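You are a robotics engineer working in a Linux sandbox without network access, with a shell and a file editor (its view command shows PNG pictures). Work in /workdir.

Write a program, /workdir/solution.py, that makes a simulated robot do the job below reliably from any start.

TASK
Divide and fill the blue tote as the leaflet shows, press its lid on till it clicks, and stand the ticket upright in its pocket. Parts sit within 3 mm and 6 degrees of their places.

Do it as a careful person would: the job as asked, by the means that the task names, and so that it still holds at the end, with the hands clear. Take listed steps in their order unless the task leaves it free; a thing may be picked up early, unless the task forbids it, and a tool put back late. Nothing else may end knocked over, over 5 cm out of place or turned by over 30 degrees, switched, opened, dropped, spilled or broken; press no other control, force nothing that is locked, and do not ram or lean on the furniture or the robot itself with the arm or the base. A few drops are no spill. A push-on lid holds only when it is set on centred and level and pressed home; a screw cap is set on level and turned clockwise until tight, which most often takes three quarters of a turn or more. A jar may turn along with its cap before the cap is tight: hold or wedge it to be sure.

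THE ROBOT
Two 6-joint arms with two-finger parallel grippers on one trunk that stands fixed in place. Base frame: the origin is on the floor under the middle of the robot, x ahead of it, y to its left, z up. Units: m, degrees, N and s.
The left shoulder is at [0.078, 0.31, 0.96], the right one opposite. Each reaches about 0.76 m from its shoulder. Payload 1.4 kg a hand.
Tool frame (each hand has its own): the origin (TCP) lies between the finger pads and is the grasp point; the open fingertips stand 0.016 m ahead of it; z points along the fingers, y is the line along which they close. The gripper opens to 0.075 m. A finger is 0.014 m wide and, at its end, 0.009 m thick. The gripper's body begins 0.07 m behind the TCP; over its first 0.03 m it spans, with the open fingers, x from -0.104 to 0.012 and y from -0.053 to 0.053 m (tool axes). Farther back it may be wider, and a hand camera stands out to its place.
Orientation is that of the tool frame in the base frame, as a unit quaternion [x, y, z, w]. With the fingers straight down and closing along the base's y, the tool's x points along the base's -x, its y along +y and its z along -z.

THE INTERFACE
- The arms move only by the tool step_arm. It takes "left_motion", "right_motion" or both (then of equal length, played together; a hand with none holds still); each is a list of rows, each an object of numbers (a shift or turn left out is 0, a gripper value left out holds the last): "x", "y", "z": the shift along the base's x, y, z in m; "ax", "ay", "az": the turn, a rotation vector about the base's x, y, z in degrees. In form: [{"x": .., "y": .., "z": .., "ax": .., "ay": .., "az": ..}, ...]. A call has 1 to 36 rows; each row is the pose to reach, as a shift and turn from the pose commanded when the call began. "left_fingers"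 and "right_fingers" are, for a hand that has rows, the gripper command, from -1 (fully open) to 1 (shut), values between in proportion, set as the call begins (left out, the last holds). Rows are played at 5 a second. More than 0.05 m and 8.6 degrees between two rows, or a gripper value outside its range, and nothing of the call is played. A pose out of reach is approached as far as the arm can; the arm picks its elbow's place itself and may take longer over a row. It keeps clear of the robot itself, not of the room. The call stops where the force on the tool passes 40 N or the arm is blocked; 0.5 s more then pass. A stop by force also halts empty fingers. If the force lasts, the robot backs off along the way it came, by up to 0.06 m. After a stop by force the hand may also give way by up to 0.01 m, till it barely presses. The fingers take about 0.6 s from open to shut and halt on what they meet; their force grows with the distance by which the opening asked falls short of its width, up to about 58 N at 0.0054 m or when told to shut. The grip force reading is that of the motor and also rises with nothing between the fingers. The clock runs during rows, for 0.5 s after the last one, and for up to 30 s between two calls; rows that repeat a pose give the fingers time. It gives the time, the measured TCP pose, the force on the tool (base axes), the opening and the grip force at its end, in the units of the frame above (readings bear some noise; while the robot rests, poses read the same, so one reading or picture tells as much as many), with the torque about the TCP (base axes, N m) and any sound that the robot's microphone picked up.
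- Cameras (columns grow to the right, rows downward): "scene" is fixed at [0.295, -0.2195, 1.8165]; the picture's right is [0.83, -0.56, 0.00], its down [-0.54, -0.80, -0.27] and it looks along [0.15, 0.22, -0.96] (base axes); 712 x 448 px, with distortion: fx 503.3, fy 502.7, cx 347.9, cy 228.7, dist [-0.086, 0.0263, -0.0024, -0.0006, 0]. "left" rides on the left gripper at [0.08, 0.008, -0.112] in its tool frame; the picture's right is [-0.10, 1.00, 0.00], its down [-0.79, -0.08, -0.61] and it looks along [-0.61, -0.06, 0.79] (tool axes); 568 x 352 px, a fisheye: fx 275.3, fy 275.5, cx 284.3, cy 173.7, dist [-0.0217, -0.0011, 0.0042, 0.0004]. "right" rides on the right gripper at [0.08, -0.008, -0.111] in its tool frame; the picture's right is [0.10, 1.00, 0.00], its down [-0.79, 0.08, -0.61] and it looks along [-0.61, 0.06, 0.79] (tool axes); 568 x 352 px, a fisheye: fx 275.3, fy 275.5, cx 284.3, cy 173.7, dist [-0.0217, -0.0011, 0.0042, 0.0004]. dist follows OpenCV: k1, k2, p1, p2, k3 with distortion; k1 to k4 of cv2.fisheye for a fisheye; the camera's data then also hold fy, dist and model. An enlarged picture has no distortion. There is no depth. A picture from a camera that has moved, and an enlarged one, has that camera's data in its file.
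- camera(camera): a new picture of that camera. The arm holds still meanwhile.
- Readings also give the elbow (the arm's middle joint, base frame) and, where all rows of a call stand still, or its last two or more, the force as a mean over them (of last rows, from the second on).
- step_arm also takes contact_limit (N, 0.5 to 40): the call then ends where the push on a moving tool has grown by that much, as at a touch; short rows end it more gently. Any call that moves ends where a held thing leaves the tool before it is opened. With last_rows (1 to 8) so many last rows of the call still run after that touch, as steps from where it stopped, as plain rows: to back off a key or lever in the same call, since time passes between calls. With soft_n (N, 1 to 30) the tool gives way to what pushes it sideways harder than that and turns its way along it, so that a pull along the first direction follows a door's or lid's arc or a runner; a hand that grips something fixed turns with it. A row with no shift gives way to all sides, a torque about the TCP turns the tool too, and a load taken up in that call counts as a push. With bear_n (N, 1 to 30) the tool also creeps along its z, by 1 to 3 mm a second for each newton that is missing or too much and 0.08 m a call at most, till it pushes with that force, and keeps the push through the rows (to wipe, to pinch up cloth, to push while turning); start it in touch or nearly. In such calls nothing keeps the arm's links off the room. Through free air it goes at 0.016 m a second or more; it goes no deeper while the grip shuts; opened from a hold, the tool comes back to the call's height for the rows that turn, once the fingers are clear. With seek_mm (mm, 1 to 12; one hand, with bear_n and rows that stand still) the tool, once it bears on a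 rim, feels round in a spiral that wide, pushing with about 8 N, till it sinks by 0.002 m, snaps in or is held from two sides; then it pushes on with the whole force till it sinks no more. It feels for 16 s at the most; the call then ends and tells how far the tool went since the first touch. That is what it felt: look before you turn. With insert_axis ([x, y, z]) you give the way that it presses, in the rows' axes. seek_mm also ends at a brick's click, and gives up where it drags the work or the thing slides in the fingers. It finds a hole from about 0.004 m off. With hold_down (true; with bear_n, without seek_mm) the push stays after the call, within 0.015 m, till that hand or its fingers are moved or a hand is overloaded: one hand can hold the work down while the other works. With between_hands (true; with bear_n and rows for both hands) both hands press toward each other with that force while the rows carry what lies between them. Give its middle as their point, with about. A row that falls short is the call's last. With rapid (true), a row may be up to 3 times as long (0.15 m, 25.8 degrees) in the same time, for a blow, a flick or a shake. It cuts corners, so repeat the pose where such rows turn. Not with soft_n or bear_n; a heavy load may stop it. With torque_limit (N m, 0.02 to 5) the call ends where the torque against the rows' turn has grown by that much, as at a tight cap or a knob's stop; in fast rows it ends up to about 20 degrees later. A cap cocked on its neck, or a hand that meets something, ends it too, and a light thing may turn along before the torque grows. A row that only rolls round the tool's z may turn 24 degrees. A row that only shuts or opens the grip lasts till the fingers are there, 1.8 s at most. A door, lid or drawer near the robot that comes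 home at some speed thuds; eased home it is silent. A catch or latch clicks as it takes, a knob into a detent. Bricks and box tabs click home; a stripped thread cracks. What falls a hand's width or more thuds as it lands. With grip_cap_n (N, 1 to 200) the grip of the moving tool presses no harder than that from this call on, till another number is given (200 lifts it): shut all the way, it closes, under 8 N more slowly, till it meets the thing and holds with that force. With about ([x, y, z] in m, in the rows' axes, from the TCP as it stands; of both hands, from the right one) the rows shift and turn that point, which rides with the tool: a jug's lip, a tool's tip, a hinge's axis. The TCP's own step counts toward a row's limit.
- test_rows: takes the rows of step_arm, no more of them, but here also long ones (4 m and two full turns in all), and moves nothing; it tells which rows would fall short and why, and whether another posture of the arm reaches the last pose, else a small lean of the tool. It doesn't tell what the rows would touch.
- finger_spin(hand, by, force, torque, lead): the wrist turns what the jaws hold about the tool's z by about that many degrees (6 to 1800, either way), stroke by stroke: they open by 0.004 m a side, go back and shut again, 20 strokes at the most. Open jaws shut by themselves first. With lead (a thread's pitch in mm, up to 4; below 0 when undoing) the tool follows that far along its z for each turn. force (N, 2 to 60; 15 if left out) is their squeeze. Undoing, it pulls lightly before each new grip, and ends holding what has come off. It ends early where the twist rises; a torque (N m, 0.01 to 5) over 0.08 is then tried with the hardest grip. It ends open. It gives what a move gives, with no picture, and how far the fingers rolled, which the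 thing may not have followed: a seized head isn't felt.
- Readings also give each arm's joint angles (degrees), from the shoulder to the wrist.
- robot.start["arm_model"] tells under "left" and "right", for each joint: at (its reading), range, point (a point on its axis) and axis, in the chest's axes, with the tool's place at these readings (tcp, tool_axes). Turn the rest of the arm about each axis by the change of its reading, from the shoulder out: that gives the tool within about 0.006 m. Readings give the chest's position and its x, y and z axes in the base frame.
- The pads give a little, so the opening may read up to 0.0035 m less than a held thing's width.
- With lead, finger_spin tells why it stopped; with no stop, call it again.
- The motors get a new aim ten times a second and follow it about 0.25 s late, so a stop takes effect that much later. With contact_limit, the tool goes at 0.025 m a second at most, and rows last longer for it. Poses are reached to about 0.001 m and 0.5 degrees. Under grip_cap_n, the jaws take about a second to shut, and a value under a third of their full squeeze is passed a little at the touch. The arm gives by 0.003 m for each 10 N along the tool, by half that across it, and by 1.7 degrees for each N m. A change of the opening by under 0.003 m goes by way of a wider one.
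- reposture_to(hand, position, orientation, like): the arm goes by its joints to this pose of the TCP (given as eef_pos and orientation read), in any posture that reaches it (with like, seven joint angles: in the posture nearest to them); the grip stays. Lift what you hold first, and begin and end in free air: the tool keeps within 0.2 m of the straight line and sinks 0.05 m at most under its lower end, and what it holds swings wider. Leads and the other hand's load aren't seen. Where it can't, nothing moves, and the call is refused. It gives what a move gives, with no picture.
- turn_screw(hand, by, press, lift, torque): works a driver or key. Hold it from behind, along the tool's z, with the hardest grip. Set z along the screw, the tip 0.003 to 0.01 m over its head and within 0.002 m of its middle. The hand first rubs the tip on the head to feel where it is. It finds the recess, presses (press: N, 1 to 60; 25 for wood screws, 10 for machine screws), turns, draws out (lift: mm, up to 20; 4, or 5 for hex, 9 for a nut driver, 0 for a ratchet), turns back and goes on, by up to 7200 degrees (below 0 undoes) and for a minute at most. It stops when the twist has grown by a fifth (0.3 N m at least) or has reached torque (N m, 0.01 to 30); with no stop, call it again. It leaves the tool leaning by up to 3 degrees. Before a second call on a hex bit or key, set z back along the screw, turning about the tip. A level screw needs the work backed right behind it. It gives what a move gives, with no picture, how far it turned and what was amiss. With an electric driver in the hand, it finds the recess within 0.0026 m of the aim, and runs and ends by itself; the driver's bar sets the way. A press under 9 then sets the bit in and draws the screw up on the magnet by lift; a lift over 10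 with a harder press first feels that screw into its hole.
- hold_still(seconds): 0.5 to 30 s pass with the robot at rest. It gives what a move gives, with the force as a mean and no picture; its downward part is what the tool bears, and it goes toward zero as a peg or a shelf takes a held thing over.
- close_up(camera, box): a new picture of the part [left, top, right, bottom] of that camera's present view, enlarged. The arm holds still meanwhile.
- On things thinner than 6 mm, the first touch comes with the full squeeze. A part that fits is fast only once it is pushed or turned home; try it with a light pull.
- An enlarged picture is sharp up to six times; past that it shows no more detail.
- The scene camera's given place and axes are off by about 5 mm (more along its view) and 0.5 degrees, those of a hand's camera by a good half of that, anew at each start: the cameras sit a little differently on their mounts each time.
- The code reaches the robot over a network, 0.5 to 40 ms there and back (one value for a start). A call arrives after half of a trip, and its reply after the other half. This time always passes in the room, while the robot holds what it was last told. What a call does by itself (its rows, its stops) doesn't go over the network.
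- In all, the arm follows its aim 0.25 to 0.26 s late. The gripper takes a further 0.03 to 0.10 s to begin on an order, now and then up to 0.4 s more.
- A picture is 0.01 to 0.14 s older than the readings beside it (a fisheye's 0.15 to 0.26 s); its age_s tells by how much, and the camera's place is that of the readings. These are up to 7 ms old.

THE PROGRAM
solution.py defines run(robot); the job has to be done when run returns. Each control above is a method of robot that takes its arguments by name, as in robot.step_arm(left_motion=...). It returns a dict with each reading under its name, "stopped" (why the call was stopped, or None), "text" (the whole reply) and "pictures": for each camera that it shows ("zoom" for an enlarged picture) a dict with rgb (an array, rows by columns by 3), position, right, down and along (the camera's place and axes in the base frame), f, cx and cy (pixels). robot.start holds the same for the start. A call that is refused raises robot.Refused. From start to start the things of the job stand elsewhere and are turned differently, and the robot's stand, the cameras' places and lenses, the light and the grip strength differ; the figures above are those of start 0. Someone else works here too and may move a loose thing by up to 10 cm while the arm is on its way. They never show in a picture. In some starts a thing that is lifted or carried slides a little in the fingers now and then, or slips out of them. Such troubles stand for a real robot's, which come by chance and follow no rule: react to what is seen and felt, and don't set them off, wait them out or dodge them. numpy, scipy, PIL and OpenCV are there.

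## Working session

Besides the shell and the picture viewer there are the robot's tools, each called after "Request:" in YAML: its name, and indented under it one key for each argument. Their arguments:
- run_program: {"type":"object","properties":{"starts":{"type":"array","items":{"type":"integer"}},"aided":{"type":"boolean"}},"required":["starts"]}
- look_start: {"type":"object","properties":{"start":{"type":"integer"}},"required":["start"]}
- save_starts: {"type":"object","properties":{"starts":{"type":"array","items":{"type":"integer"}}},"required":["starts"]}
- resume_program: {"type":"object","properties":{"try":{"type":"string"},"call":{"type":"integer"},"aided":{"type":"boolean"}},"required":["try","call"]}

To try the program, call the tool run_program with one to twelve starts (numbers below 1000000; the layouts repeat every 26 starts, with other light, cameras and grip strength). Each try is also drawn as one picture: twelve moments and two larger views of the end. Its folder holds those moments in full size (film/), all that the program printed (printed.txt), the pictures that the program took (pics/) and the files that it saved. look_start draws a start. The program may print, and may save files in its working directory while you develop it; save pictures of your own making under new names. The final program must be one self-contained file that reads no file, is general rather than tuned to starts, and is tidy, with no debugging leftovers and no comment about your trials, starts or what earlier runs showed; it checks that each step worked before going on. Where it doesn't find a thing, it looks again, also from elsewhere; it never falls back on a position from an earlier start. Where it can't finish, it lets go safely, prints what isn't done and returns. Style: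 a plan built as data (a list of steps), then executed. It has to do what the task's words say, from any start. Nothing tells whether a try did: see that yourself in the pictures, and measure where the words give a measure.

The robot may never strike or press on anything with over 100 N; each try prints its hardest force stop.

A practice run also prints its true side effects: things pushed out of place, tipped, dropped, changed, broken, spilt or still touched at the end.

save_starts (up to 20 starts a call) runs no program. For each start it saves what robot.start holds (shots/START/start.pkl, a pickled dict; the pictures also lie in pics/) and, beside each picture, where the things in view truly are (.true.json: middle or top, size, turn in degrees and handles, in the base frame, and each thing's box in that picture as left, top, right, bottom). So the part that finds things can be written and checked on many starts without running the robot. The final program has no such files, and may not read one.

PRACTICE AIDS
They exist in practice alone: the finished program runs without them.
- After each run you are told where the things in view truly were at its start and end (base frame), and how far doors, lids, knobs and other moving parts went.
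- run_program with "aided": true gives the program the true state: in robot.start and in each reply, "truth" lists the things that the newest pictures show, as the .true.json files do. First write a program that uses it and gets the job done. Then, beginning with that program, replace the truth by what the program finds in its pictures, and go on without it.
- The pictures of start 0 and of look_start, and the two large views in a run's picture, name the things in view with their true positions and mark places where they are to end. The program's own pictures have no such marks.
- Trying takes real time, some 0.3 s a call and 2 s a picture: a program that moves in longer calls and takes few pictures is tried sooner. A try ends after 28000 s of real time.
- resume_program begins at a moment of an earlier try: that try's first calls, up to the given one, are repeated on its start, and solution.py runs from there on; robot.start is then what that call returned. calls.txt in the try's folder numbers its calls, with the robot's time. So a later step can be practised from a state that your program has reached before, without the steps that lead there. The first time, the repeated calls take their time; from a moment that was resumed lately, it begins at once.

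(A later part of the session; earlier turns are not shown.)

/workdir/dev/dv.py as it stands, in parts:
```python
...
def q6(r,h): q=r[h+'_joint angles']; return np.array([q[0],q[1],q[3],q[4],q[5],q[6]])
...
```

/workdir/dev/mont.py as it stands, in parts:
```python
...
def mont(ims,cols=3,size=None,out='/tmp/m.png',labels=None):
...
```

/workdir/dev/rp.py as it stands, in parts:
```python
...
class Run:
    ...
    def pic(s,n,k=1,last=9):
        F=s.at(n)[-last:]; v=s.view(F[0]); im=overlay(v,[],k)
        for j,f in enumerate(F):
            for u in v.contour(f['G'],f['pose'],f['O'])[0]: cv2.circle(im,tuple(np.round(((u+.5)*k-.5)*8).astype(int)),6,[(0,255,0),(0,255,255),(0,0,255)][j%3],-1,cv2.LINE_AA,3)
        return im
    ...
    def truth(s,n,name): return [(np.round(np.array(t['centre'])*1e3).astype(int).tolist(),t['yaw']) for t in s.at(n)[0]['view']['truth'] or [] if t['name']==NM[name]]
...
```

Request:
run_program:
  starts: [204,206,213,214,215,216,217,218,219,220]
  aided: true

```text
start 204: the program ran to its end; ended at 1114 s after 544 calls; force stops 0; side effects: none; picture: runs/043_start204/film.png
truly, at the start (base frame, m): blue tote middle [0.487, 0.171, 0.765], turned 70.0 degrees; long divider middle [0.472, 0.358, 0.765], turned -81.0 degrees; short divider middle [0.547, 0.371, 0.765], turned -81.0 degrees; long divider middle [0.509, 0.365, 0.765], turned -81.0 degrees; short divider middle [0.584, 0.377, 0.765], turned -81.0 degrees; blacked spacer tube middle [0.383, -0.072, 0.77], turned 161.0 degrees; blacked spacer tube middle [0.609, -0.014, 0.77], turned 164.0 degrees; blacked spacer tube middle [0.387, -0.173, 0.77], turned -46.0 degrees; grooved chrome ferrule middle [0.536, -0.037, 0.77], turned -86.0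 degrees; grooved chrome ferrule middle [0.501, -0.091, 0.77], turned 85.0 degrees; grooved chrome ferrule middle [0.671, -0.171, 0.77], turned 152.0 degrees; anodised grip sleeve middle [0.684, -0.088, 0.77], turned -102.0 degrees; anodised grip sleeve middle [0.433, -0.017, 0.77], turned -103.0 degrees; anodised grip sleeve middle [0.562, -0.12, 0.77], turned 173.0 degrees; batch ticket middle [0.434, 0.352, 0.768], turned -81.0 degrees; tote lid middle [0.656, 0.165, 0.767], turned -86.0 degrees
truly, at the end (base frame, m): blue tote middle [0.473, 0.165, 0.765], turned -17.0 degrees; long divider middle [0.478, 0.182, 0.766], turned -17.0 degrees; short divider middle [0.454, 0.176, 0.766], turned 73.0 degrees; long divider middle [0.467, 0.147, 0.766], turned 163.0 degrees; short divider middle [0.495, 0.163, 0.766], turned 73.0 degrees; blacked spacer tube middle [0.463, 0.132, 0.777], turned 144.0 degrees; blacked spacer tube middle [0.502, 0.12, 0.777], turned 132.0 degrees; blacked spacer tube middle [0.42, 0.143, 0.777], turned -21.0 degrees; grooved chrome ferrule middle [0.472, 0.164, 0.777], turned -131.0 degrees; grooved chrome ferrule middle [0.432, 0.179, 0.777], turned 126.0 degrees; grooved chrome ferrule middle [0.514, 0.152, 0.777], turned -152.0 degrees; anodised grip sleeve middle [0.524, 0.19, 0.777], turned -61.0 degrees; anodised grip sleeve middle [0.483, 0.201, 0.777], turned -15.0 degrees; anodised grip sleeve middle [0.445, 0.215, 0.777], turned -160.0 degrees; batch ticket middle [0.456, 0.109, 0.769], turned 163.0 degrees; tote lid middle [0.474, 0.169, 0.809], turned 163.0 degrees
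Trouble while trying to slot in a short divider: the short divider doesn't go into its slots
#289 RELAY red sleeve [681.2 -89.2 740. ] [658.8 -33.4 740. ] right 52
#458 FOUND black tube [524.2 -40.  740. ] [-81.7 -24.7   0. ] 0 [(0.63, 166)]
Trouble while trying to stand a black tube in its cell: the black tube wasn't where it had been
The tote is filled and shut, and the ticket stands in its pocket.
calls 544 time 1113.9

start 206: the program ran to its end; ended at 1052 s after 529 calls; force stops 0; side effects: none; picture: runs/043_start206/film.png
truly, at the start (base frame, m): blue tote middle [0.391, 0.194, 0.765], turned 19.0 degrees; long divider middle [0.459, 0.407, 0.765], turned -74.0 degrees; short divider middle [0.532, 0.427, 0.765], turned -74.0 degrees; long divider middle [0.495, 0.417, 0.765], turned -74.0 degrees; short divider middle [0.568, 0.438, 0.765], turned -74.0 degrees; blacked spacer tube middle [0.446, -0.127, 0.77], turned 136.0 degrees; blacked spacer tube middle [0.403, -0.028, 0.77], turned 156.0 degrees; blacked spacer tube middle [0.309, 0.036, 0.77], turned 146.0 degrees; grooved chrome ferrule middle [0.456, 0.039, 0.77], turned -96.0 degrees; grooved chrome ferrule middle [0.325, -0.152, 0.77], turned 12.0 degrees; grooved chrome ferrule middle [0.46, -0.206, 0.77], turned 78.0 degrees; anodised grip sleeve middle [0.561, -0.059, 0.77], turned -9.0 degrees; anodised grip sleeve middle [0.521, 0.058, 0.77], turned -41.0 degrees; anodised grip sleeve middle [0.377, 0.043, 0.77], turned -150.0 degrees; batch ticket middle [0.422, 0.396, 0.768], turned -74.0 degrees; tote lid middle [0.56, 0.196, 0.767], turned -87.0 degrees
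truly, at the end (base frame, m): blue tote middle [0.393, 0.195, 0.765], turned -15.0 degrees; long divider middle [0.398, 0.213, 0.766], turned -15.0 degrees; short divider middle [0.373, 0.206, 0.766], turned 75.0 degrees; long divider middle [0.388, 0.177, 0.766], turned 165.0 degrees; short divider middle [0.415, 0.195, 0.766], turned 75.0 degrees; blacked spacer tube middle [0.383, 0.162, 0.777], turned 165.0 degrees; blacked spacer tube middle [0.342, 0.174, 0.777], turned 169.0 degrees; blacked spacer tube middle [0.425, 0.15, 0.777], turned 118.0 degrees; grooved chrome ferrule middle [0.389, 0.196, 0.777], turned -142.0 degrees; grooved chrome ferrule middle [0.35, 0.206, 0.777], turned -32.0 degrees; grooved chrome ferrule middle [0.434, 0.185, 0.777], turned -60.0 degrees; anodised grip sleeve middle [0.446, 0.223, 0.777], turned 5.0 degrees; anodised grip sleeve middle [0.402, 0.233, 0.777], turned 33.0 degrees; anodised grip sleeve middle [0.362, 0.244, 0.777], turned -120.0 degrees; batch ticket middle [0.378, 0.138, 0.769], turned 165.0 degrees; tote lid middle [0.394, 0.2, 0.808], turned 165.0 degrees
#152 FOUND red sleeve [364.   -8.9 740. ] [-27.  -51.8   0. ] 0 [(0.93, 165)]
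Trouble while trying to stand a red sleeve in its cell: the red sleeve wasn't where it had been
Trouble while trying to stand a chrome ferrule in its cell: the right arm stopped: stopped in row 9 (right hand): the held thing left the tool; the commanded pose is now the measured one
#253 DROP chrome ferrule [ 477.7 -206.3  823. ] [ 180.  -370.9   77.2]
#255 FOUND chrome ferrule [ 431.3 -277.3  755. ] [-46.4 -71.   15. ] 90 [(0.62, 158)]
Trouble while trying to stand the ticket in its pocket: the ticket doesn't go into the pocket
The tote is filled and shut, and the ticket stands in its pocket.
calls 529 time 1052.3

start 213: the program ran to its end; ended at 940 s after 451 calls; force stops 0; side effects: none; picture: runs/043_start213/film.png
truly, at the start (base frame, m): blue tote middle [0.427, 0.14, 0.765], turned -90.0 degrees; long divider middle [0.42, 0.392, 0.765], turned -103.0 degrees; short divider middle [0.494, 0.375, 0.765], turned -103.0 degrees; long divider middle [0.457, 0.383, 0.765], turned -103.0 degrees; short divider middle [0.531, 0.366, 0.765], turned -103.0 degrees; blacked spacer tube middle [0.465, -0.029, 0.77], turned -138.0 degrees; blacked spacer tube middle [0.322, 0.177, 0.77], turned -14.0 degrees; blacked spacer tube middle [0.596, -0.111, 0.77], turned 9.0 degrees; grooved chrome ferrule middle [0.397, -0.028, 0.77], turned -66.0 degrees; grooved chrome ferrule middle [0.568, -0.005, 0.77], turned 139.0 degrees; grooved chrome ferrule middle [0.478, -0.108, 0.77], turned 40.0 degrees; anodised grip sleeve middle [0.517, -0.199, 0.77], turned -158.0 degrees; anodised grip sleeve middle [0.342, 0.264, 0.77], turned -28.0 degrees; anodised grip sleeve middle [0.41, -0.129, 0.77], turned 166.0 degrees; batch ticket middle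 [0.383, 0.4, 0.768], turned -103.0 degrees; tote lid middle [0.593, 0.116, 0.767], turned -102.0 degrees
truly, at the end (base frame, m): blue tote middle [0.43, 0.14, 0.765], turned -24.0 degrees; long divider middle [0.437, 0.156, 0.766], turned 156.0 degrees; short divider middle [0.412, 0.153, 0.766], turned 66.0 degrees; long divider middle [0.422, 0.123, 0.766], turned 156.0 degrees; short divider middle [0.452, 0.136, 0.766], turned 66.0 degrees; blacked spacer tube middle [0.416, 0.108, 0.777], turned -100.0 degrees; blacked spacer tube middle [0.375, 0.125, 0.777], turned -23.0 degrees; blacked spacer tube middle [0.454, 0.091, 0.777], turned 57.0 degrees; grooved chrome ferrule middle [0.429, 0.14, 0.777], turned -102.0 degrees; grooved chrome ferrule middle [0.39, 0.159, 0.777], turned 78.0 degrees; anodised grip sleeve middle [0.486, 0.159, 0.777], turned -136.0 degrees; anodised grip sleeve middle [0.408, 0.194, 0.777], turned -37.0 degrees; anodised grip sleeve middle [0.445, 0.175, 0.777], turned -98.0 degrees; batch ticket middle [0.406, 0.087, 0.769], turned 156.0 degrees; tote lid middle [0.432, 0.145, 0.808], turned 156.0 degrees; divider stand middle [0.455, 0.384, 0.749], turned -103.0 degrees
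Trouble while trying to stand a black tube in its cell: the black tube stands 3.2 mm off its place
The tote is filled and shut, and the ticket stands in its pocket.
calls 451 time 940.1

start 214: the program ran to its end; ended at 864 s after 420 calls; force stops 0; side effects: none; picture: runs/043_start214/film.png
truly, at the start (base frame, m): blue tote middle [0.388, 0.071, 0.765], turned 92.0 degrees; long divider middle [0.378, 0.329, 0.765], turned -85.0 degrees; short divider middle [0.453, 0.335, 0.765], turned -85.0 degrees; long divider middle [0.416, 0.332, 0.765], turned -85.0 degrees; short divider middle [0.491, 0.339, 0.765], turned -85.0 degrees; blacked spacer tube middle [0.373, 0.231, 0.77], turned -172.0 degrees; blacked spacer tube middle [0.499, -0.127, 0.77], turned 80.0 degrees; blacked spacer tube middle [0.485, -0.208, 0.77], turned 168.0 degrees; grooved chrome ferrule middle [0.417, -0.107, 0.77], turned 13.0 degrees; grooved chrome ferrule middle [0.37, -0.294, 0.77], turned -103.0 degrees; grooved chrome ferrule middle [0.61, 0.253, 0.77], turned -61.0 degrees; anodised grip sleeve middle [0.395, -0.237, 0.77], turned 15.0 degrees; anodised grip sleeve middle [0.624, -0.056, 0.77], turned -34.0 degrees; anodised grip sleeve middle [0.357, -0.101, 0.77], turned 100.0 degrees; batch ticket middle [0.34, 0.326, 0.768], turned -85.0 degrees; tote lid middle [0.594, 0.09, 0.767], turned -90.0 degrees
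truly, at the end (base frame, m): blue tote middle [0.384, 0.08, 0.765], turned 145.0 degrees; long divider middle [0.373, 0.065, 0.766], turned 145.0 degrees; short divider middle [0.398, 0.063, 0.766], turned -125.0 degrees; long divider middle [0.395, 0.095, 0.766], turned 145.0 degrees; short divider middle [0.364, 0.088, 0.766], turned -125.0 degrees; blacked spacer tube middle [0.369, 0.131, 0.777], turned -135.0 degrees; blacked spacer tube middle [0.439, 0.084, 0.777], turned 89.0 degrees; blacked spacer tube middle [0.406, 0.109, 0.777], turned -150.0 degrees; grooved chrome ferrule middle [0.385, 0.082, 0.777], turned 37.0 degrees; grooved chrome ferrule middle [0.42, 0.057, 0.777], turned -50.0 degrees; anodised grip sleeve middle [0.396, 0.024, 0.777], turned -6.0 degrees; anodised grip sleeve middle [0.325, 0.074, 0.777], turned 49.0 degrees; anodised grip sleeve middle [0.361, 0.048, 0.777], turned 124.0 degrees; batch ticket middle [0.418, 0.128, 0.769], turned -35.0 degrees; tote lid middle [0.381, 0.075, 0.808], turned -35.0 degrees; divider stand middle [0.415, 0.332, 0.749], turned -85.0 degrees
The tote is filled and shut, and the ticket stands in its pocket.
calls 420 time 864.4

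start 215: the program ran to its end; ended at 1717 s after 926 calls; force stops 0; side effects: none; picture: runs/043_start215/film.png
truly, at the start (base frame, m): blue tote middle [0.307, 0.045, 0.765], turned -60.0 degrees; long divider middle [0.345, 0.284, 0.765], turned -86.0 degrees; short divider middle [0.421, 0.289, 0.765], turned -86.0 degrees; long divider middle [0.383, 0.286, 0.765], turned -86.0 degrees; short divider middle [0.459, 0.292, 0.765], turned -86.0 degrees; blacked spacer tube middle [0.391, -0.267, 0.77], turned 19.0 degrees; blacked spacer tube middle [0.507, -0.068, 0.77], turned 140.0 degrees; blacked spacer tube middle [0.563, -0.317, 0.77], turned -46.0 degrees; grooved chrome ferrule middle [0.271, -0.134, 0.77], turned -123.0 degrees; grooved chrome ferrule middle [0.227, -0.282, 0.77], turned 7.0 degrees; grooved chrome ferrule middle [0.383, -0.206, 0.77], turned 88.0 degrees; anodised grip sleeve middle [0.257, -0.216, 0.77], turned -142.0 degrees; anodised grip sleeve middle [0.501, -0.191, 0.77], turned 13.0 degrees; anodised grip sleeve middle [0.544, -0.253, 0.77], turned 89.0 degrees; batch ticket middle [0.307, 0.281, 0.768], turned -86.0 degrees; tote lid middle [0.507, 0.108, 0.767], turned -98.0 degrees
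truly, at the end (base frame, m): blue tote middle [0.314, 0.047, 0.765], turned 150.0 degrees; long divider middle [0.324, 0.063, 0.766], turned -30.0 degrees; short divider middle [0.33, 0.032, 0.766], turned -120.0 degrees; long divider middle [0.305, 0.031, 0.766], turned -30.0 degrees; short divider middle [0.293, 0.053, 0.766], turned -120.0 degrees; blacked spacer tube middle [0.295, 0.099, 0.777], turned 94.0 degrees; blacked spacer tube middle [0.369, 0.057, 0.777], turned 95.0 degrees; blacked spacer tube middle [0.33, 0.078, 0.777], turned 14.0 degrees; grooved chrome ferrule middle [0.352, 0.027, 0.777], turned -153.0 degrees; grooved chrome ferrule middle [0.277, 0.07, 0.777], turned -10.0 degrees; grooved chrome ferrule middle [0.315, 0.049, 0.777], turned 133.0 degrees; anodised grip sleeve middle [0.258, 0.035, 0.777], turned -157.0 degrees; anodised grip sleeve middle [0.294, 0.013, 0.777], turned 58.0 degrees; anodised grip sleeve middle [0.331, -0.008, 0.777], turned -166.0 degrees; batch ticket middle [0.33, 0.281, 0.759], turned -85.0 degrees; tote lid middle [0.311, 0.043, 0.808], turned 150.0 degrees
#32 FEW ['tote', 'lid', 'rack', 'short divider', 'short divider', 'long divider', 'long divider', 'ticket', 'red sleeve', 'red sleeve', 'red sleeve', 'black tube', 'black tube', 'black tube', 'chrome ferrule', 'chrome ferrule']
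Trouble while trying to stand a black tube in its cell: the black tube stands 3.1 mm off its place
Trouble while trying to stand the ticket in its pocket: the ticket doesn't go into the pocket
Trouble while trying to stand the ticket in its pocket: the ticket doesn't go into the pocket
Trouble while trying to stand the ticket in its pocket: the ticket doesn't go into the pocket
Trouble while trying to stand the ticket in its pocket: the ticket doesn't go into the pocket
Trouble while trying to stand the ticket in its pocket: the ticket doesn't go into the pocket
Trouble while trying to stand the ticket in its pocket: the ticket doesn't go into the pocket
Trouble while trying to stand the ticket in its pocket: the ticket doesn't go into the pocket
Not done: stand the ticket in its pocket; see that the ticket stands upright
calls 926 time 1717.3

start 216: the program ran to its end; ended at 890 s after 427 calls; force stops 0; side effects: none; picture: runs/043_start216/film.png
truly, at the start (base frame, m): blue tote middle [0.331, 0.177, 0.765], turned -68.0 degrees; long divider middle [0.289, 0.339, 0.765], turned -77.0 degrees; short divider middle [0.363, 0.357, 0.765], turned -77.0 degrees; long divider middle [0.326, 0.348, 0.765], turned -77.0 degrees; short divider middle [0.4, 0.365, 0.765], turned -77.0 degrees; blacked spacer tube middle [0.556, -0.15, 0.77], turned -77.0 degrees; blacked spacer tube middle [0.518, -0.096, 0.77], turned 80.0 degrees; blacked spacer tube middle [0.344, -0.055, 0.77], turned 18.0 degrees; grooved chrome ferrule middle [0.332, -0.349, 0.77], turned -134.0 degrees; grooved chrome ferrule middle [0.38, -0.171, 0.77], turned 90.0 degrees; grooved chrome ferrule middle [0.475, -0.144, 0.77], turned -3.0 degrees; anodised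 grip sleeve middle [0.258, -0.069, 0.77], turned 67.0 degrees; anodised grip sleeve middle [0.531, 0.02, 0.77], turned 102.0 degrees; anodised grip sleeve middle [0.357, -0.226, 0.77], turned 82.0 degrees; batch ticket middle [0.252, 0.33, 0.768], turned -77.0 degrees; tote lid middle [0.505, 0.152, 0.767], turned -98.0 degrees
truly, at the end (base frame, m): blue tote middle [0.334, 0.176, 0.765], turned -23.0 degrees; long divider middle [0.327, 0.159, 0.766], turned -23.0 degrees; short divider middle [0.316, 0.19, 0.766], turned 67.0 degrees; long divider middle [0.341, 0.193, 0.766], turned -23.0 degrees; short divider middle [0.356, 0.173, 0.766], turned 67.0 degrees; blacked spacer tube middle [0.321, 0.145, 0.777], turned -25.0 degrees; blacked spacer tube middle [0.282, 0.162, 0.777], turned 117.0 degrees; blacked spacer tube middle [0.358, 0.127, 0.777], turned 26.0 degrees; grooved chrome ferrule middle [0.373, 0.161, 0.777], turned 9.0 degrees; grooved chrome ferrule middle [0.294, 0.195, 0.777], turned 143.0 degrees; grooved chrome ferrule middle [0.332, 0.177, 0.777], turned 37.0 degrees; anodised grip sleeve middle [0.311, 0.23, 0.777], turned 134.0 degrees; anodised grip sleeve middle [0.389, 0.197, 0.777], turned 135.0 degrees; batch ticket middle [0.311, 0.122, 0.769], turned 157.0 degrees; tote lid middle [0.336, 0.181, 0.808], turned -23.0 degrees; divider stand middle [0.324, 0.347, 0.749], turned -77.0 degrees
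The tote is filled and shut, and the ticket stands in its pocket.
calls 427 time 889.6

start 217: the program ran to its end; ended at 936 s after 454 calls; force stops 0; side effects: none; picture: runs/043_start217/film.png
truly, at the start (base frame, m): blue tote middle [0.433, 0.179, 0.765], turned 61.0 degrees; long divider middle [0.475, 0.372, 0.765], turned -90.0 degrees; short divider middle [0.551, 0.372, 0.765], turned -90.0 degrees; long divider middle [0.513, 0.372, 0.765], turned -90.0 degrees; short divider middle [0.589, 0.372, 0.765], turned -90.0 degrees; blacked spacer tube middle [0.363, 0.356, 0.77], turned 29.0 degrees; blacked spacer tube middle [0.521, -0.198, 0.77], turned 83.0 degrees; blacked spacer tube middle [0.514, -0.094, 0.77], turned 109.0 degrees; grooved chrome ferrule middle [0.428, -0.101, 0.77], turned 135.0 degrees; grooved chrome ferrule middle [0.543, -0.27, 0.77], turned -170.0 degrees; grooved chrome ferrule middle [0.588, 0.245, 0.77], turned -119.0 degrees; anodised grip sleeve middle [0.353, -0.193, 0.77], turned -32.0 degrees; anodised grip sleeve middle [0.571, -0.132, 0.77], turned -144.0 degrees; anodised grip sleeve middle [0.384, -0.02, 0.77], turned -70.0 degrees; batch ticket middle [0.437, 0.371, 0.768], turned -90.0 degrees; tote lid middle [0.601, 0.103, 0.767], turned -93.0 degrees
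truly, at the end (base frame, m): blue tote middle [0.418, 0.176, 0.765], turned -16.0 degrees; long divider middle [0.423, 0.193, 0.766], turned 164.0 degrees; short divider middle [0.399, 0.187, 0.766], turned 74.0 degrees; long divider middle [0.413, 0.158, 0.766], turned 164.0 degrees; short divider middle [0.441, 0.175, 0.766], turned 74.0 degrees; blacked spacer tube middle [0.367, 0.155, 0.777], turned -61.0 degrees; blacked spacer tube middle [0.406, 0.145, 0.777], turned 128.0 degrees; blacked spacer tube middle [0.449, 0.131, 0.777], turned 121.0 degrees; grooved chrome ferrule middle [0.377, 0.188, 0.777], turned 71.0 degrees; grooved chrome ferrule middle [0.46, 0.165, 0.777], turned -96.0 degrees; anodised grip sleeve middle [0.39, 0.226, 0.777], turned 12.0 degrees; anodised grip sleeve middle [0.469, 0.201, 0.777], turned -101.0 degrees; anodised grip sleeve middle [0.429, 0.213, 0.777], turned 26.0 degrees; batch ticket middle [0.403, 0.121, 0.769], turned 164.0 degrees; tote lid middle [0.42, 0.181, 0.808], turned 164.0 degrees; divider stand middle [0.487, 0.374, 0.749], turned -103.0 degrees
The tote is filled and shut, and the ticket stands in its pocket.
calls 454 time 935.9

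start 218: the program ran to its end; ended at 926 s after 455 calls; force stops 0; side effects: none; picture: runs/043_start218/film.png
truly, at the start (base frame, m): blue tote middle [0.477, 0.09, 0.765], turned -90.0 degrees; long divider middle [0.528, 0.347, 0.765], turned -106.0 degrees; short divider middle [0.601, 0.326, 0.765], turned -106.0 degrees; long divider middle [0.565, 0.336, 0.765], turned -106.0 degrees; short divider middle [0.638, 0.316, 0.765], turned -106.0 degrees; blacked spacer tube middle [0.584, -0.142, 0.77], turned -69.0 degrees; blacked spacer tube middle [0.377, 0.013, 0.77], turned -47.0 degrees; blacked spacer tube middle [0.492, -0.185, 0.77], turned 158.0 degrees; grooved chrome ferrule middle [0.511, -0.112, 0.77], turned 67.0 degrees; grooved chrome ferrule middle [0.396, -0.046, 0.77], turned -8.0 degrees; grooved chrome ferrule middle [0.628, -0.022, 0.77], turned -80.0 degrees; anodised grip sleeve middle [0.76, -0.183, 0.77], turned 106.0 degrees; anodised grip sleeve middle [0.635, -0.264, 0.77], turned -23.0 degrees; anodised grip sleeve middle [0.479, -0.273, 0.77], turned -80.0 degrees; batch ticket middle [0.491, 0.357, 0.768], turned -106.0 degrees; tote lid middle [0.642, 0.138, 0.767], turned 79.0 degrees
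truly, at the end (base frame, m): blue tote middle [0.439, 0.106, 0.765], turned -31.0 degrees; long divider middle [0.448, 0.122, 0.766], turned 149.0 degrees; short divider middle [0.423, 0.122, 0.766], turned 59.0 degrees; long divider middle [0.429, 0.09, 0.766], turned 149.0 degrees; short divider middle [0.46, 0.099, 0.766], turned 59.0 degrees; blacked spacer tube middle [0.584, -0.142, 0.77], turned -69.0 degrees; blacked spacer tube middle [0.377, 0.013, 0.77], turned -47.0 degrees; blacked spacer tube middle [0.492, -0.185, 0.77], turned 158.0 degrees; grooved chrome ferrule middle [0.511, -0.112, 0.77], turned 67.0 degrees; grooved chrome ferrule middle [0.396, -0.046, 0.77], turned -8.0 degrees; grooved chrome ferrule middle [0.628, -0.022, 0.77], turned -80.0 degrees; anodised grip sleeve middle [0.76, -0.183, 0.77], turned 106.0 degrees; anodised grip sleeve middle [0.635, -0.264, 0.77], turned -23.0 degrees; anodised grip sleeve middle [0.479, -0.273, 0.77], turned -80.0 degrees; batch ticket middle [0.466, 0.376, 0.768], turned -126.0 degrees; tote lid middle [0.642, 0.138, 0.767], turned 79.0 degrees
Trouble while trying to slot in a short divider: the hand doesn't come to rest over the tote
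Trouble while trying to slot in a short divider: the short divider doesn't go into its slots
Trouble while trying to slot in a short divider: the short divider doesn't go into its slots
Trouble while trying to slot in a short divider: the short divider doesn't go into its slots
Trouble while trying to slot in a short divider: the short divider doesn't go into its slots
Trouble while trying to slot in a short divider: the short divider isn't seen in the fingers
Trouble while trying to slot in a short divider: the left arm stopped: stopped in row 4 (left hand): the held thing left the tool; the commanded pose is now the measured one
Not done: slot in a short divider; stand a red sleeve in its cell; stand a chrome ferrule in its cell; stand a black tube in its cell; press the lid on till it clicks; stand the ticket in its pocket; see that the ticket stands upright
calls 455 time 926.1

start 219: the program ran to its end; ended at 930 s after 439 calls; force stops 0; side effects: none; picture: runs/043_start219/film.png
truly, at the start (base frame, m): blue tote middle [0.32, 0.146, 0.765], turned -82.0 degrees; long divider middle [0.339, 0.373, 0.765], turned -81.0 degrees; short divider middle [0.415, 0.384, 0.765], turned -81.0 degrees; long divider middle [0.377, 0.379, 0.765], turned -81.0 degrees; short divider middle [0.452, 0.39, 0.765], turned -81.0 degrees; blacked spacer tube middle [0.281, -0.128, 0.77], turned 11.0 degrees; blacked spacer tube middle [0.479, -0.152, 0.77], turned 85.0 degrees; blacked spacer tube middle [0.234, -0.032, 0.77], turned -174.0 degrees; grooved chrome ferrule middle [0.25, -0.22, 0.77], turned 22.0 degrees; grooved chrome ferrule middle [0.309, -0.039, 0.77], turned -98.0 degrees; grooved chrome ferrule middle [0.548, -0.162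, 0.77], turned -128.0 degrees; anodised grip sleeve middle [0.405, -0.016, 0.77], turned -98.0 degrees; anodised grip sleeve middle [0.477, -0.085, 0.77], turned -4.0 degrees; anodised grip sleeve middle [0.546, -0.106, 0.77], turned 175.0 degrees; batch ticket middle [0.302, 0.367, 0.768], turned -81.0 degrees; tote lid middle [0.5, 0.197, 0.767], turned -85.0 degrees
truly, at the end (base frame, m): blue tote middle [0.319, 0.148, 0.765], turned -20.0 degrees; long divider middle [0.312, 0.131, 0.766], turned 160.0 degrees; short divider middle [0.3, 0.16, 0.766], turned 70.0 degrees; long divider middle [0.325, 0.165, 0.766], turned 160.0 degrees; short divider middle [0.341, 0.146, 0.766], turned 70.0 degrees; blacked spacer tube middle [0.268, 0.132, 0.777], turned 37.0 degrees; blacked spacer tube middle [0.307, 0.115, 0.777], turned 142.0 degrees; blacked spacer tube middle [0.348, 0.102, 0.777], turned 167.0 degrees; grooved chrome ferrule middle [0.359, 0.134, 0.777], turned 18.0 degrees; grooved chrome ferrule middle [0.319, 0.148, 0.777], turned -89.0 degrees; grooved chrome ferrule middle [0.277, 0.162, 0.777], turned -67.0 degrees; anodised grip sleeve middle [0.293, 0.2, 0.777], turned -102.0 degrees; anodised grip sleeve middle [0.333, 0.187, 0.777], turned 22.0 degrees; anodised grip sleeve middle [0.372, 0.171, 0.777], turned 125.0 degrees; batch ticket middle [0.3, 0.093, 0.769], turned 161.0 degrees; tote lid middle [0.321, 0.153, 0.808], turned 160.0 degrees
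#225 FOUND chrome ferrule [ 604.4 -169.4  740. ] [ 54.4 -12.9   2.9] 0 [(0.55, 210)]
Trouble while trying to stand a chrome ferrule in its cell: the chrome ferrule wasn't where it had been
The tote is filled and shut, and the ticket stands in its pocket.
calls 439 time 930.2

start 220: the program ran to its end; ended at 944 s after 443 calls; force stops 0; side effects: none; picture: runs/043_start220/film.png
truly, at the start (base frame, m): blue tote middle [0.36, 0.116, 0.765], turned -164.0 degrees; long divider middle [0.432, 0.399, 0.765], turned -124.0 degrees; short divider middle [0.494, 0.356, 0.765], turned -124.0 degrees; long divider middle [0.463, 0.377, 0.765], turned -124.0 degrees; short divider middle [0.526, 0.334, 0.765], turned -124.0 degrees; blacked spacer tube middle [0.314, -0.184, 0.77], turned 171.0 degrees; blacked spacer tube middle [0.407, -0.211, 0.77], turned 147.0 degrees; blacked spacer tube middle [0.517, -0.151, 0.77], turned 7.0 degrees; grooved chrome ferrule middle [0.335, -0.002, 0.77], turned 100.0 degrees; grooved chrome ferrule middle [0.299, -0.128, 0.77], turned -50.0 degrees; grooved chrome ferrule middle [0.534, -0.038, 0.77], turned 54.0 degrees; anodised grip sleeve middle [0.405, -0.035, 0.77], turned 18.0 degrees; anodised grip sleeve middle [0.474, -0.067, 0.77], turned -24.0 degrees; anodised grip sleeve middle [0.544, 0.028, 0.77], turned -121.0 degrees; batch ticket middle [0.4, 0.42, 0.768], turned -124.0 degrees; tote lid middle [0.547, 0.141, 0.767], turned -88.0 degrees
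truly, at the end (base frame, m): blue tote middle [0.361, 0.115, 0.765], turned 145.0 degrees; long divider middle [0.351, 0.1, 0.766], turned 145.0 degrees; short divider middle [0.375, 0.098, 0.766], turned -125.0 degrees; long divider middle [0.371, 0.13, 0.766], turned 145.0 degrees; short divider middle [0.34, 0.123, 0.766], turned -125.0 degrees; blacked spacer tube middle [0.344, 0.169, 0.777], turned -162.0 degrees; blacked spacer tube middle [0.414, 0.119, 0.777], turned 160.0 degrees; blacked spacer tube middle [0.381, 0.143, 0.777], turned 44.0 degrees; grooved chrome ferrule middle [0.364, 0.112, 0.777], turned 102.0 degrees; grooved chrome ferrule middle [0.325, 0.141, 0.777], turned -50.0 degrees; grooved chrome ferrule middle [0.397, 0.092, 0.777], turned 79.0 degrees; anodised grip sleeve middle [0.374, 0.058, 0.777], turned 31.0 degrees; anodised grip sleeve middle [0.337, 0.084, 0.777], turned 4.0 degrees; anodised grip sleeve middle [0.303, 0.106, 0.777], turned -121.0 degrees; batch ticket middle [0.395, 0.163, 0.769], turned -35.0 degrees; tote lid middle [0.358, 0.11, 0.808], turned -35.0 degrees
#41 FOUND tote [381.5 151.1 744.5] [29.3 26.2  1.8] 0 [(0.9, 642)]
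Trouble while trying to turn the tote towards the left hand: the tote wasn't where it had been
Trouble while trying to stand a chrome ferrule in its cell: the right arm stopped: stopped in row 9 (right hand): the held thing left the tool; the commanded pose is now the measured one
#217 DROP chrome ferrule [330.4  11.  829.7] [-42.3 107.1  85.8]
#221 FOUND chrome ferrule [331.2   6.5 740. ] [ 0.8 -4.5  0. ] 0 [(0.51, 207), (0.7, 197), (0.45, 117)]
The tote is filled and shut, and the ticket stands in its pocket.
calls 443 time 943.9
```

```bash
cd /workdir/dev; grep -v miss ../runs/043_start218/notes.txt | awk '/TAKE short/{c++} c>=2' | cut -c1-130 | head -50; echo;  grep -v miss ../runs/043_start204/notes.txt | awk '/TAKE short/{c++} c>=1' | grep -v hover | cut -c1-130 | head -30
```

```text
#129 TAKE short divider left 30 6.5
#131 hover rack [-7.4 -3.8 -6.9  1.2 -0.7 -0.6]
#133 hover rack [ 6.1  7.5  5.6 -1.   1.1  0.3]
#135 hover rack [ 0.1  1.1 -1.6  0.  -0.1 -0.3]
#136 down [ 0.9 -1.6  0.7 -0.   0.1 -0.1]
#137 width 1.8
#141 hover tote [ 3.3  0.3 -1.3 -1.2  0.6  0.5]
#143 hover tote [-0.2  2.3 -1.3 -0.2  0.1 -0. ]
#145 hover tote [-0.1 -2.2  0.4 -0.5  0.3  0.1]
#147 hover tote [-0.1 -2.1  0.5 -0.3  0.1  0.1]
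#149 hover tote [ 0.2 -0.1  2.1  0.   0.3  0.2]
#150 lower -12 [ 2.5 -3.8  1.  -0.8 -0.4  0.3] [1.7, 0.5, 5.2]
#153 hover tote [-0.6  0.6 -0.6 -0.1  0.  -0.1]
#155 hover tote [ 0.5 -0.1 -0.7 -0.1 -0.1  0.3]
#156 lower -12 [ 1.5 -3.2  1.9 -0.5 -0.2  0.1] [-0.9, 0.5, 6.2]
#159 hover tote [ 1.5 -0.5  1.3 -0.1 -0.4 -0. ]
#161 hover tote [-0.8 -1.7  1.1 -0.1  0.1  0. ]
#163 hover tote [0.2 1.3 0.5 0.1 0.  0.1]
#165 hover tote [-0.2  5.5 -5.4  0.6  1.6  0.1]
#167 hover tote [-0.1 -1.9  1.  -0.2 -0.2 -0.2]
#169 hover tote [-0.6  1.1 -2.1 -0.   0.   0. ]
#171 hover tote [ 0.7 -1.4  2.5 -0.  -0.1  0. ]
#173 hover tote [-3.   3.4 -3.2  0.4  6.3  0.3]
#173 trouble the hand doesn't come to rest over the tote
#177 hover tote [ 4.   0.4 -0.4  0.2 -2.6 -0.3]
#179 hover tote [ 1.1 -3.3  2.7 -0.8 -0.2  0.1]
#181 hover tote [ 0.1 -1.1  0.4  0.1 -0.1 -0.3]
#183 hover tote [-1.2  0.7  0.6  0.3  0.2 -0. ]
#185 hover tote [ 1.9 -1.4  0.7 -0.2 -0.1 -0.1]
#187 hover tote [ 0.3  1.2 -0.7  0.1 -0.2 -0.2]
#189 hover tote [ 0.7  0.9 -1.1  0.3 -0.   0. ]
#191 hover tote [-1.   0.5  0.7 -0.  -0.  -0.1]
#192 lower -12 [-2.8 -2.7 10.5 -0.9  0.6  0. ] [0.7, 0.3, 8.1]
#195 hover tote [-3.1 -2.9  3.4  0.3 -3.1 -0.2]
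#197 hover tote [-0.2 -0.   0.2 -0.3  0.1  0.3]
#198 lower -12 [ 0.3 -5.3 -8.2 -1.  -0.2  0.4] [-4.6, 1.5, 1.2]
#199 lower -3 [-0.6 -7.2 16.1 -1.4 -0.2  0.2] [-0.1, 0.0, 6.1]
#202 hover tote [ 1.4  0.  -1.2  0.5  0.1  0.2]
#204 hover tote [-0.2 -0.8  0.5  0.1  0.   0.2]
#205 lower -12 [-0.8 -5.9 -7.3 -1.  -0.2  0.1] [-0.4, 0.2, 0.3]
#206 lower -3 [-0.6 -6.8 15.2 -1.3 -0.2  0.1] [0.7, 0.2, 6.7]
#209 hover tote [ 1.3 -3.1  0.1 -0.3  0.1 -0. ]
#211 hover tote [ 0.6 -1.7  2.7 -0.4 -0.  -0.1]
#213 hover tote [-0.6  1.1 -0.4  0.2 -0.1 -0.2]
#215 hover tote [-1.1  0.9 -1.6  0.3  0.1  0.1]
#217 hover tote [ 0.2  0.9  0.2  0.2 -0.   0. ]
#218 lower -12 [ 0.9 -5.9 -2.7 -1.3 -0.1  0.1] [-1.2, 0.6, 1.2]
#221 hover tote [ 0.4 -1.4 -2.8 -0.3  0.6 -0.3]
#223 hover tote [ 0.4 -0.7  2.9 -0.1  0.1 -0. ]
#224 lower -12 [-0.2 -5.6 -8.3 -1.  -0.8 -0. ] [-0.3, -0.4, 0.0]

#104 TAKE short divider left 10 4.7
#109 down [ 0.3 -1.4  0.7 -0.1  0.1  0.3]
#110 width 1.6
#123 lower -12 [ -0.7  -0.1 -11.9   0.2  -0.    0. ] [0.7, 0.2, 1.7]
#124 lower -3 [-0.4 -0.   6.4  0.1 -0.1  0. ] [-0.6, -0.2, 4.7]
#125 lower -9 [-0.  -0.6  5.7 -0.1 -0.2  0. ] [0.2, 0.0, 7.5]
#130 PLACED short divider True [-21.1  -0.    3.3] [-0.  -0.4 -0.7  1.   0.3 -0.3]
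#130 TAKE short divider left 10 4.8
#141 down [ 0.6 -0.9  0.1  0.2  0.1  0. ]
#142 width 1.5
#149 lower -12 [ -0.7  -0.1 -14.3  -0.    0.2  -0.1] [0.7, -0.3, 0.6]
#150 lower -3 [-0.  -0.3 13.5 -0.3 -0.   0.1] [0.7, 0.2, 8.8]
#156 lower -12 [ -0.4   0.5 -13.6   0.6  -0.1  -0. ] [-0.5, -0.1, 1.1]
#157 lower -3 [ 0.3 -0.5 12.8  0.5 -0.3  0.1] [1.4, -0.3, 8.5]
#163 lower -12 [ -1.3   0.  -12.5   0.3  -0.1   0.2] [0.1, 0.4, 2.6]
#164 lower -3 [-0.6 -0.6 13.8  0.1 -0.3  0.3] [1.2, -0.1, 8.3]
#172 lower -12 [ -0.1   0.3 -11.7   0.2  -0.   -0.1] [1.6, -0.5, 1.5]
#173 lower -3 [ 0.6 -0.3 13.4  0.  -0.2 -0. ] [0.6, -0.6, 7.6]
#179 lower -12 [ -0.1  -0.3 -10.9   0.4  -0.5   0.2] [0.1, 0.1, 0.7]
#180 lower -3 [ 0.7 -0.4 13.2  0.5 -0.5  0.3] [2.3, -0.2, 8.1]
#186 lower -12 [ -0.6  -0.3 -11.4   0.2  -0.1   0.1] [0.8, 1.0, 1.4]
#187 lower -3 [ 0.2  0.1 13.1  0.3 -0.3  0.2] [-0.7, 0.0, 7.3]
#188 trouble the short divider doesn't go into its slots
#195 lower -12 [ -0.7   0.1 -12.2   0.3   0.1  -0.2] [-0.4, -0.7, 0.1]
#196 lower -3 [ 0.  -0.1 13.4  0.2 -0.1 -0.1] [1.5, -0.2, 9.0]
#202 lower -12 [ -0.3  -0.3 -11.    0.2  -0.2  -0.1] [0.4, 0.2, 1.8]
#203 lower -3 [ 0.1 -0.6 13.9  0.1 -0.3  0.1] [0.9, -0.1, 9.5]
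#209 lower -12 [  0.1  -0.  -11.2   0.   -0.2   0.2] [0.3, 1.4, 1.0]
#210 lower -3 [ 0.8 -1.1 14.2 -0.1 -0.4  0.2] [0.1, 0.0, 9.1]
#216 lower -12 [  1.1   0.5 -11.4   0.1  -0.1  -0.1] [0.7, -0.1, 1.3]
```

```bash
cd /workdir/dev; grep -A22 "#128\|#129 TAKE" ../runs/043_start218/notes.txt | grep "miss\|PLACED" | cut -c1-130;  grep -v miss ../runs/043_start204/notes.txt | awk '/#216 lower/{c++} c>=1' | grep -v hover | cut -c1-130 | head -12; python3 - <<'E'
from rp import *
r=Run('043_start218'); r2=Run('043_start204')
for n in (141,149,150,173,197,198,199): print(n,q6(r.calls[n] if n in r.calls else r.calls[n-1],'left'))
mont([r.pic(149,1),r.pic(197,1),r2.pic(148,1),r2.pic(155,1),r2.pic(130,1),r.pic(129,1)],3,520,labels=[149,197,148,155,130,129])
print(r2.truth(148,'short divider'),r2.truth(148,'long divider'),r2.truth(148,'tote'))
print(r2.truth(155,'short divider'),r2.truth(155,'long divider'),r2.truth(155,'tote'))
E
```

```text
#128 miss [-0.2 -1.6  2.4 -2.  -0.9 -0.2] [ 0.   2.3  2.6 -3.1  0.   0. ]
#129 PLACED short divider True [-21.   -0.1   2.2] [-0.1 -0.5 -1.8  1.  -0.3 -0.2]
#130 miss [-0.2 -0.8  0.6 -0.2 -0.5 -0.2] [-0.1  5.3 -2.3 -3.  -0.  -0.1]
#132 miss [-0.2 -0.4  1.1 -0.7 -0.2  0.2] [ 0.   2.3  8.  -8.   0.   0. ]
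#134 miss [-0.  -0.9  1.7 -0.7  0.   0.3] [-0.   2.3  5.  -6.5 -0.  -0. ]
#140 miss [-0.3 -1.6  4.  -2.8 -0.2 -0.2] [ 0.2  5.6 -5.8  0.1 -0.   0.2]
#142 miss [-0.1 -0.8  1.9 -1.2 -0.1 -0. ] [ 0.1  5.9 -6.5  0.5 -0.   0.2]
#144 miss [-0.1 -0.2  0.3 -0.5 -0.3 -0. ] [ 0.1  6.  -6.7  0.6 -0.   0.2]
#146 miss [ 0.   0.4 -0.9  0.2 -0.3  0.1] [ 0.1  6.  -6.6  0.6 -0.   0.2]
#148 miss [-0.1 -0.7  1.4 -0.5 -0.2 -0. ] [ 0.1  6.  -6.7  0.6 -0.   0.2]
#152 miss [-0.  -0.5  1.2 -0.7 -0.1  0. ] [ 0.1  5.6 -5.9  0.1 -0.   0.2]
#154 miss [-0.  -0.1  0.5 -0.5  0.2  0.2] [ 0.1  5.2 -4.6 -0.6 -0.   0.1]
#216 lower -12 [  1.1   0.5 -11.4   0.1  -0.1  -0.1] [0.7, -0.1, 1.3]
#217 lower -3 [ 1.  -0.6 13.6  0.1 -0.3  0. ] [3.4, -0.5, 10.1]
#225 lower -12 [ 0.1 -1.2  5.7 -0.1 -0.   0.2] [1.9, 1.1, 8.0]
#231 lower -12 [ -0.4   0.2 -11.1   0.2   0.1   0.2] [0.8, 0.3, 1.9]
#232 lower -3 [ 0.4 -0.7 10.4  0.3 -0.1  0.3] [3.2, -0.7, 7.0]
#233 lower -9 [ 0.8 -0.9  9.6  0.2 -0.2  0.3] [2.1, -0.6, 10.8]
#238 PLACED short divider True [22.2 -0.   3.7] [-0.  -0.7 -0.3  0.8  0.2 -0.6]
#238 TAKE red sleeve left 22 2.1
#243 down [ 0.3  0.9 -0.  -0.1  0.2  0.1]
#244 width 35.6
#248 HELD red sleeve 0.54 108 [ 0.8 -0.2 -0.1  0.   0.   0. ]
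#250 HELD red sleeve 0.52 109 [-0.2  0.  -0.1  0.   0.3  0. ]
141 [  19.3   58.4   50.6   81.8   60.5 -102.3]
149 [  20.    62.    45.4   84.5   61.  -101.9]
150 [  20.2   63.4   44.4   83.    61.5 -101.6]
173 [  20.7   61.8   45.9   83.8   62.1 -101.2]
197 [  20.4   60.2   47.4   83.5   62.7 -101. ]
198 [  20.8   63.3   44.4   82.4   62.9 -100.4]
199 [  20.9   63.5   46.9   79.3   62.8 -100.5]
[([458, 174, 766], 73.0), ([499, 163, 813], 73.0)] [([482, 181, 766], -17.0), ([471, 145, 766], 163.0)] [([477, 163, 765], -17.0)]
[([457, 175, 766], 73.0), ([499, 164, 814], 73.0)] [([481, 181, 766], -17.0), ([471, 145, 766], 163.0)] [([476, 163, 765], -17.0)]
```

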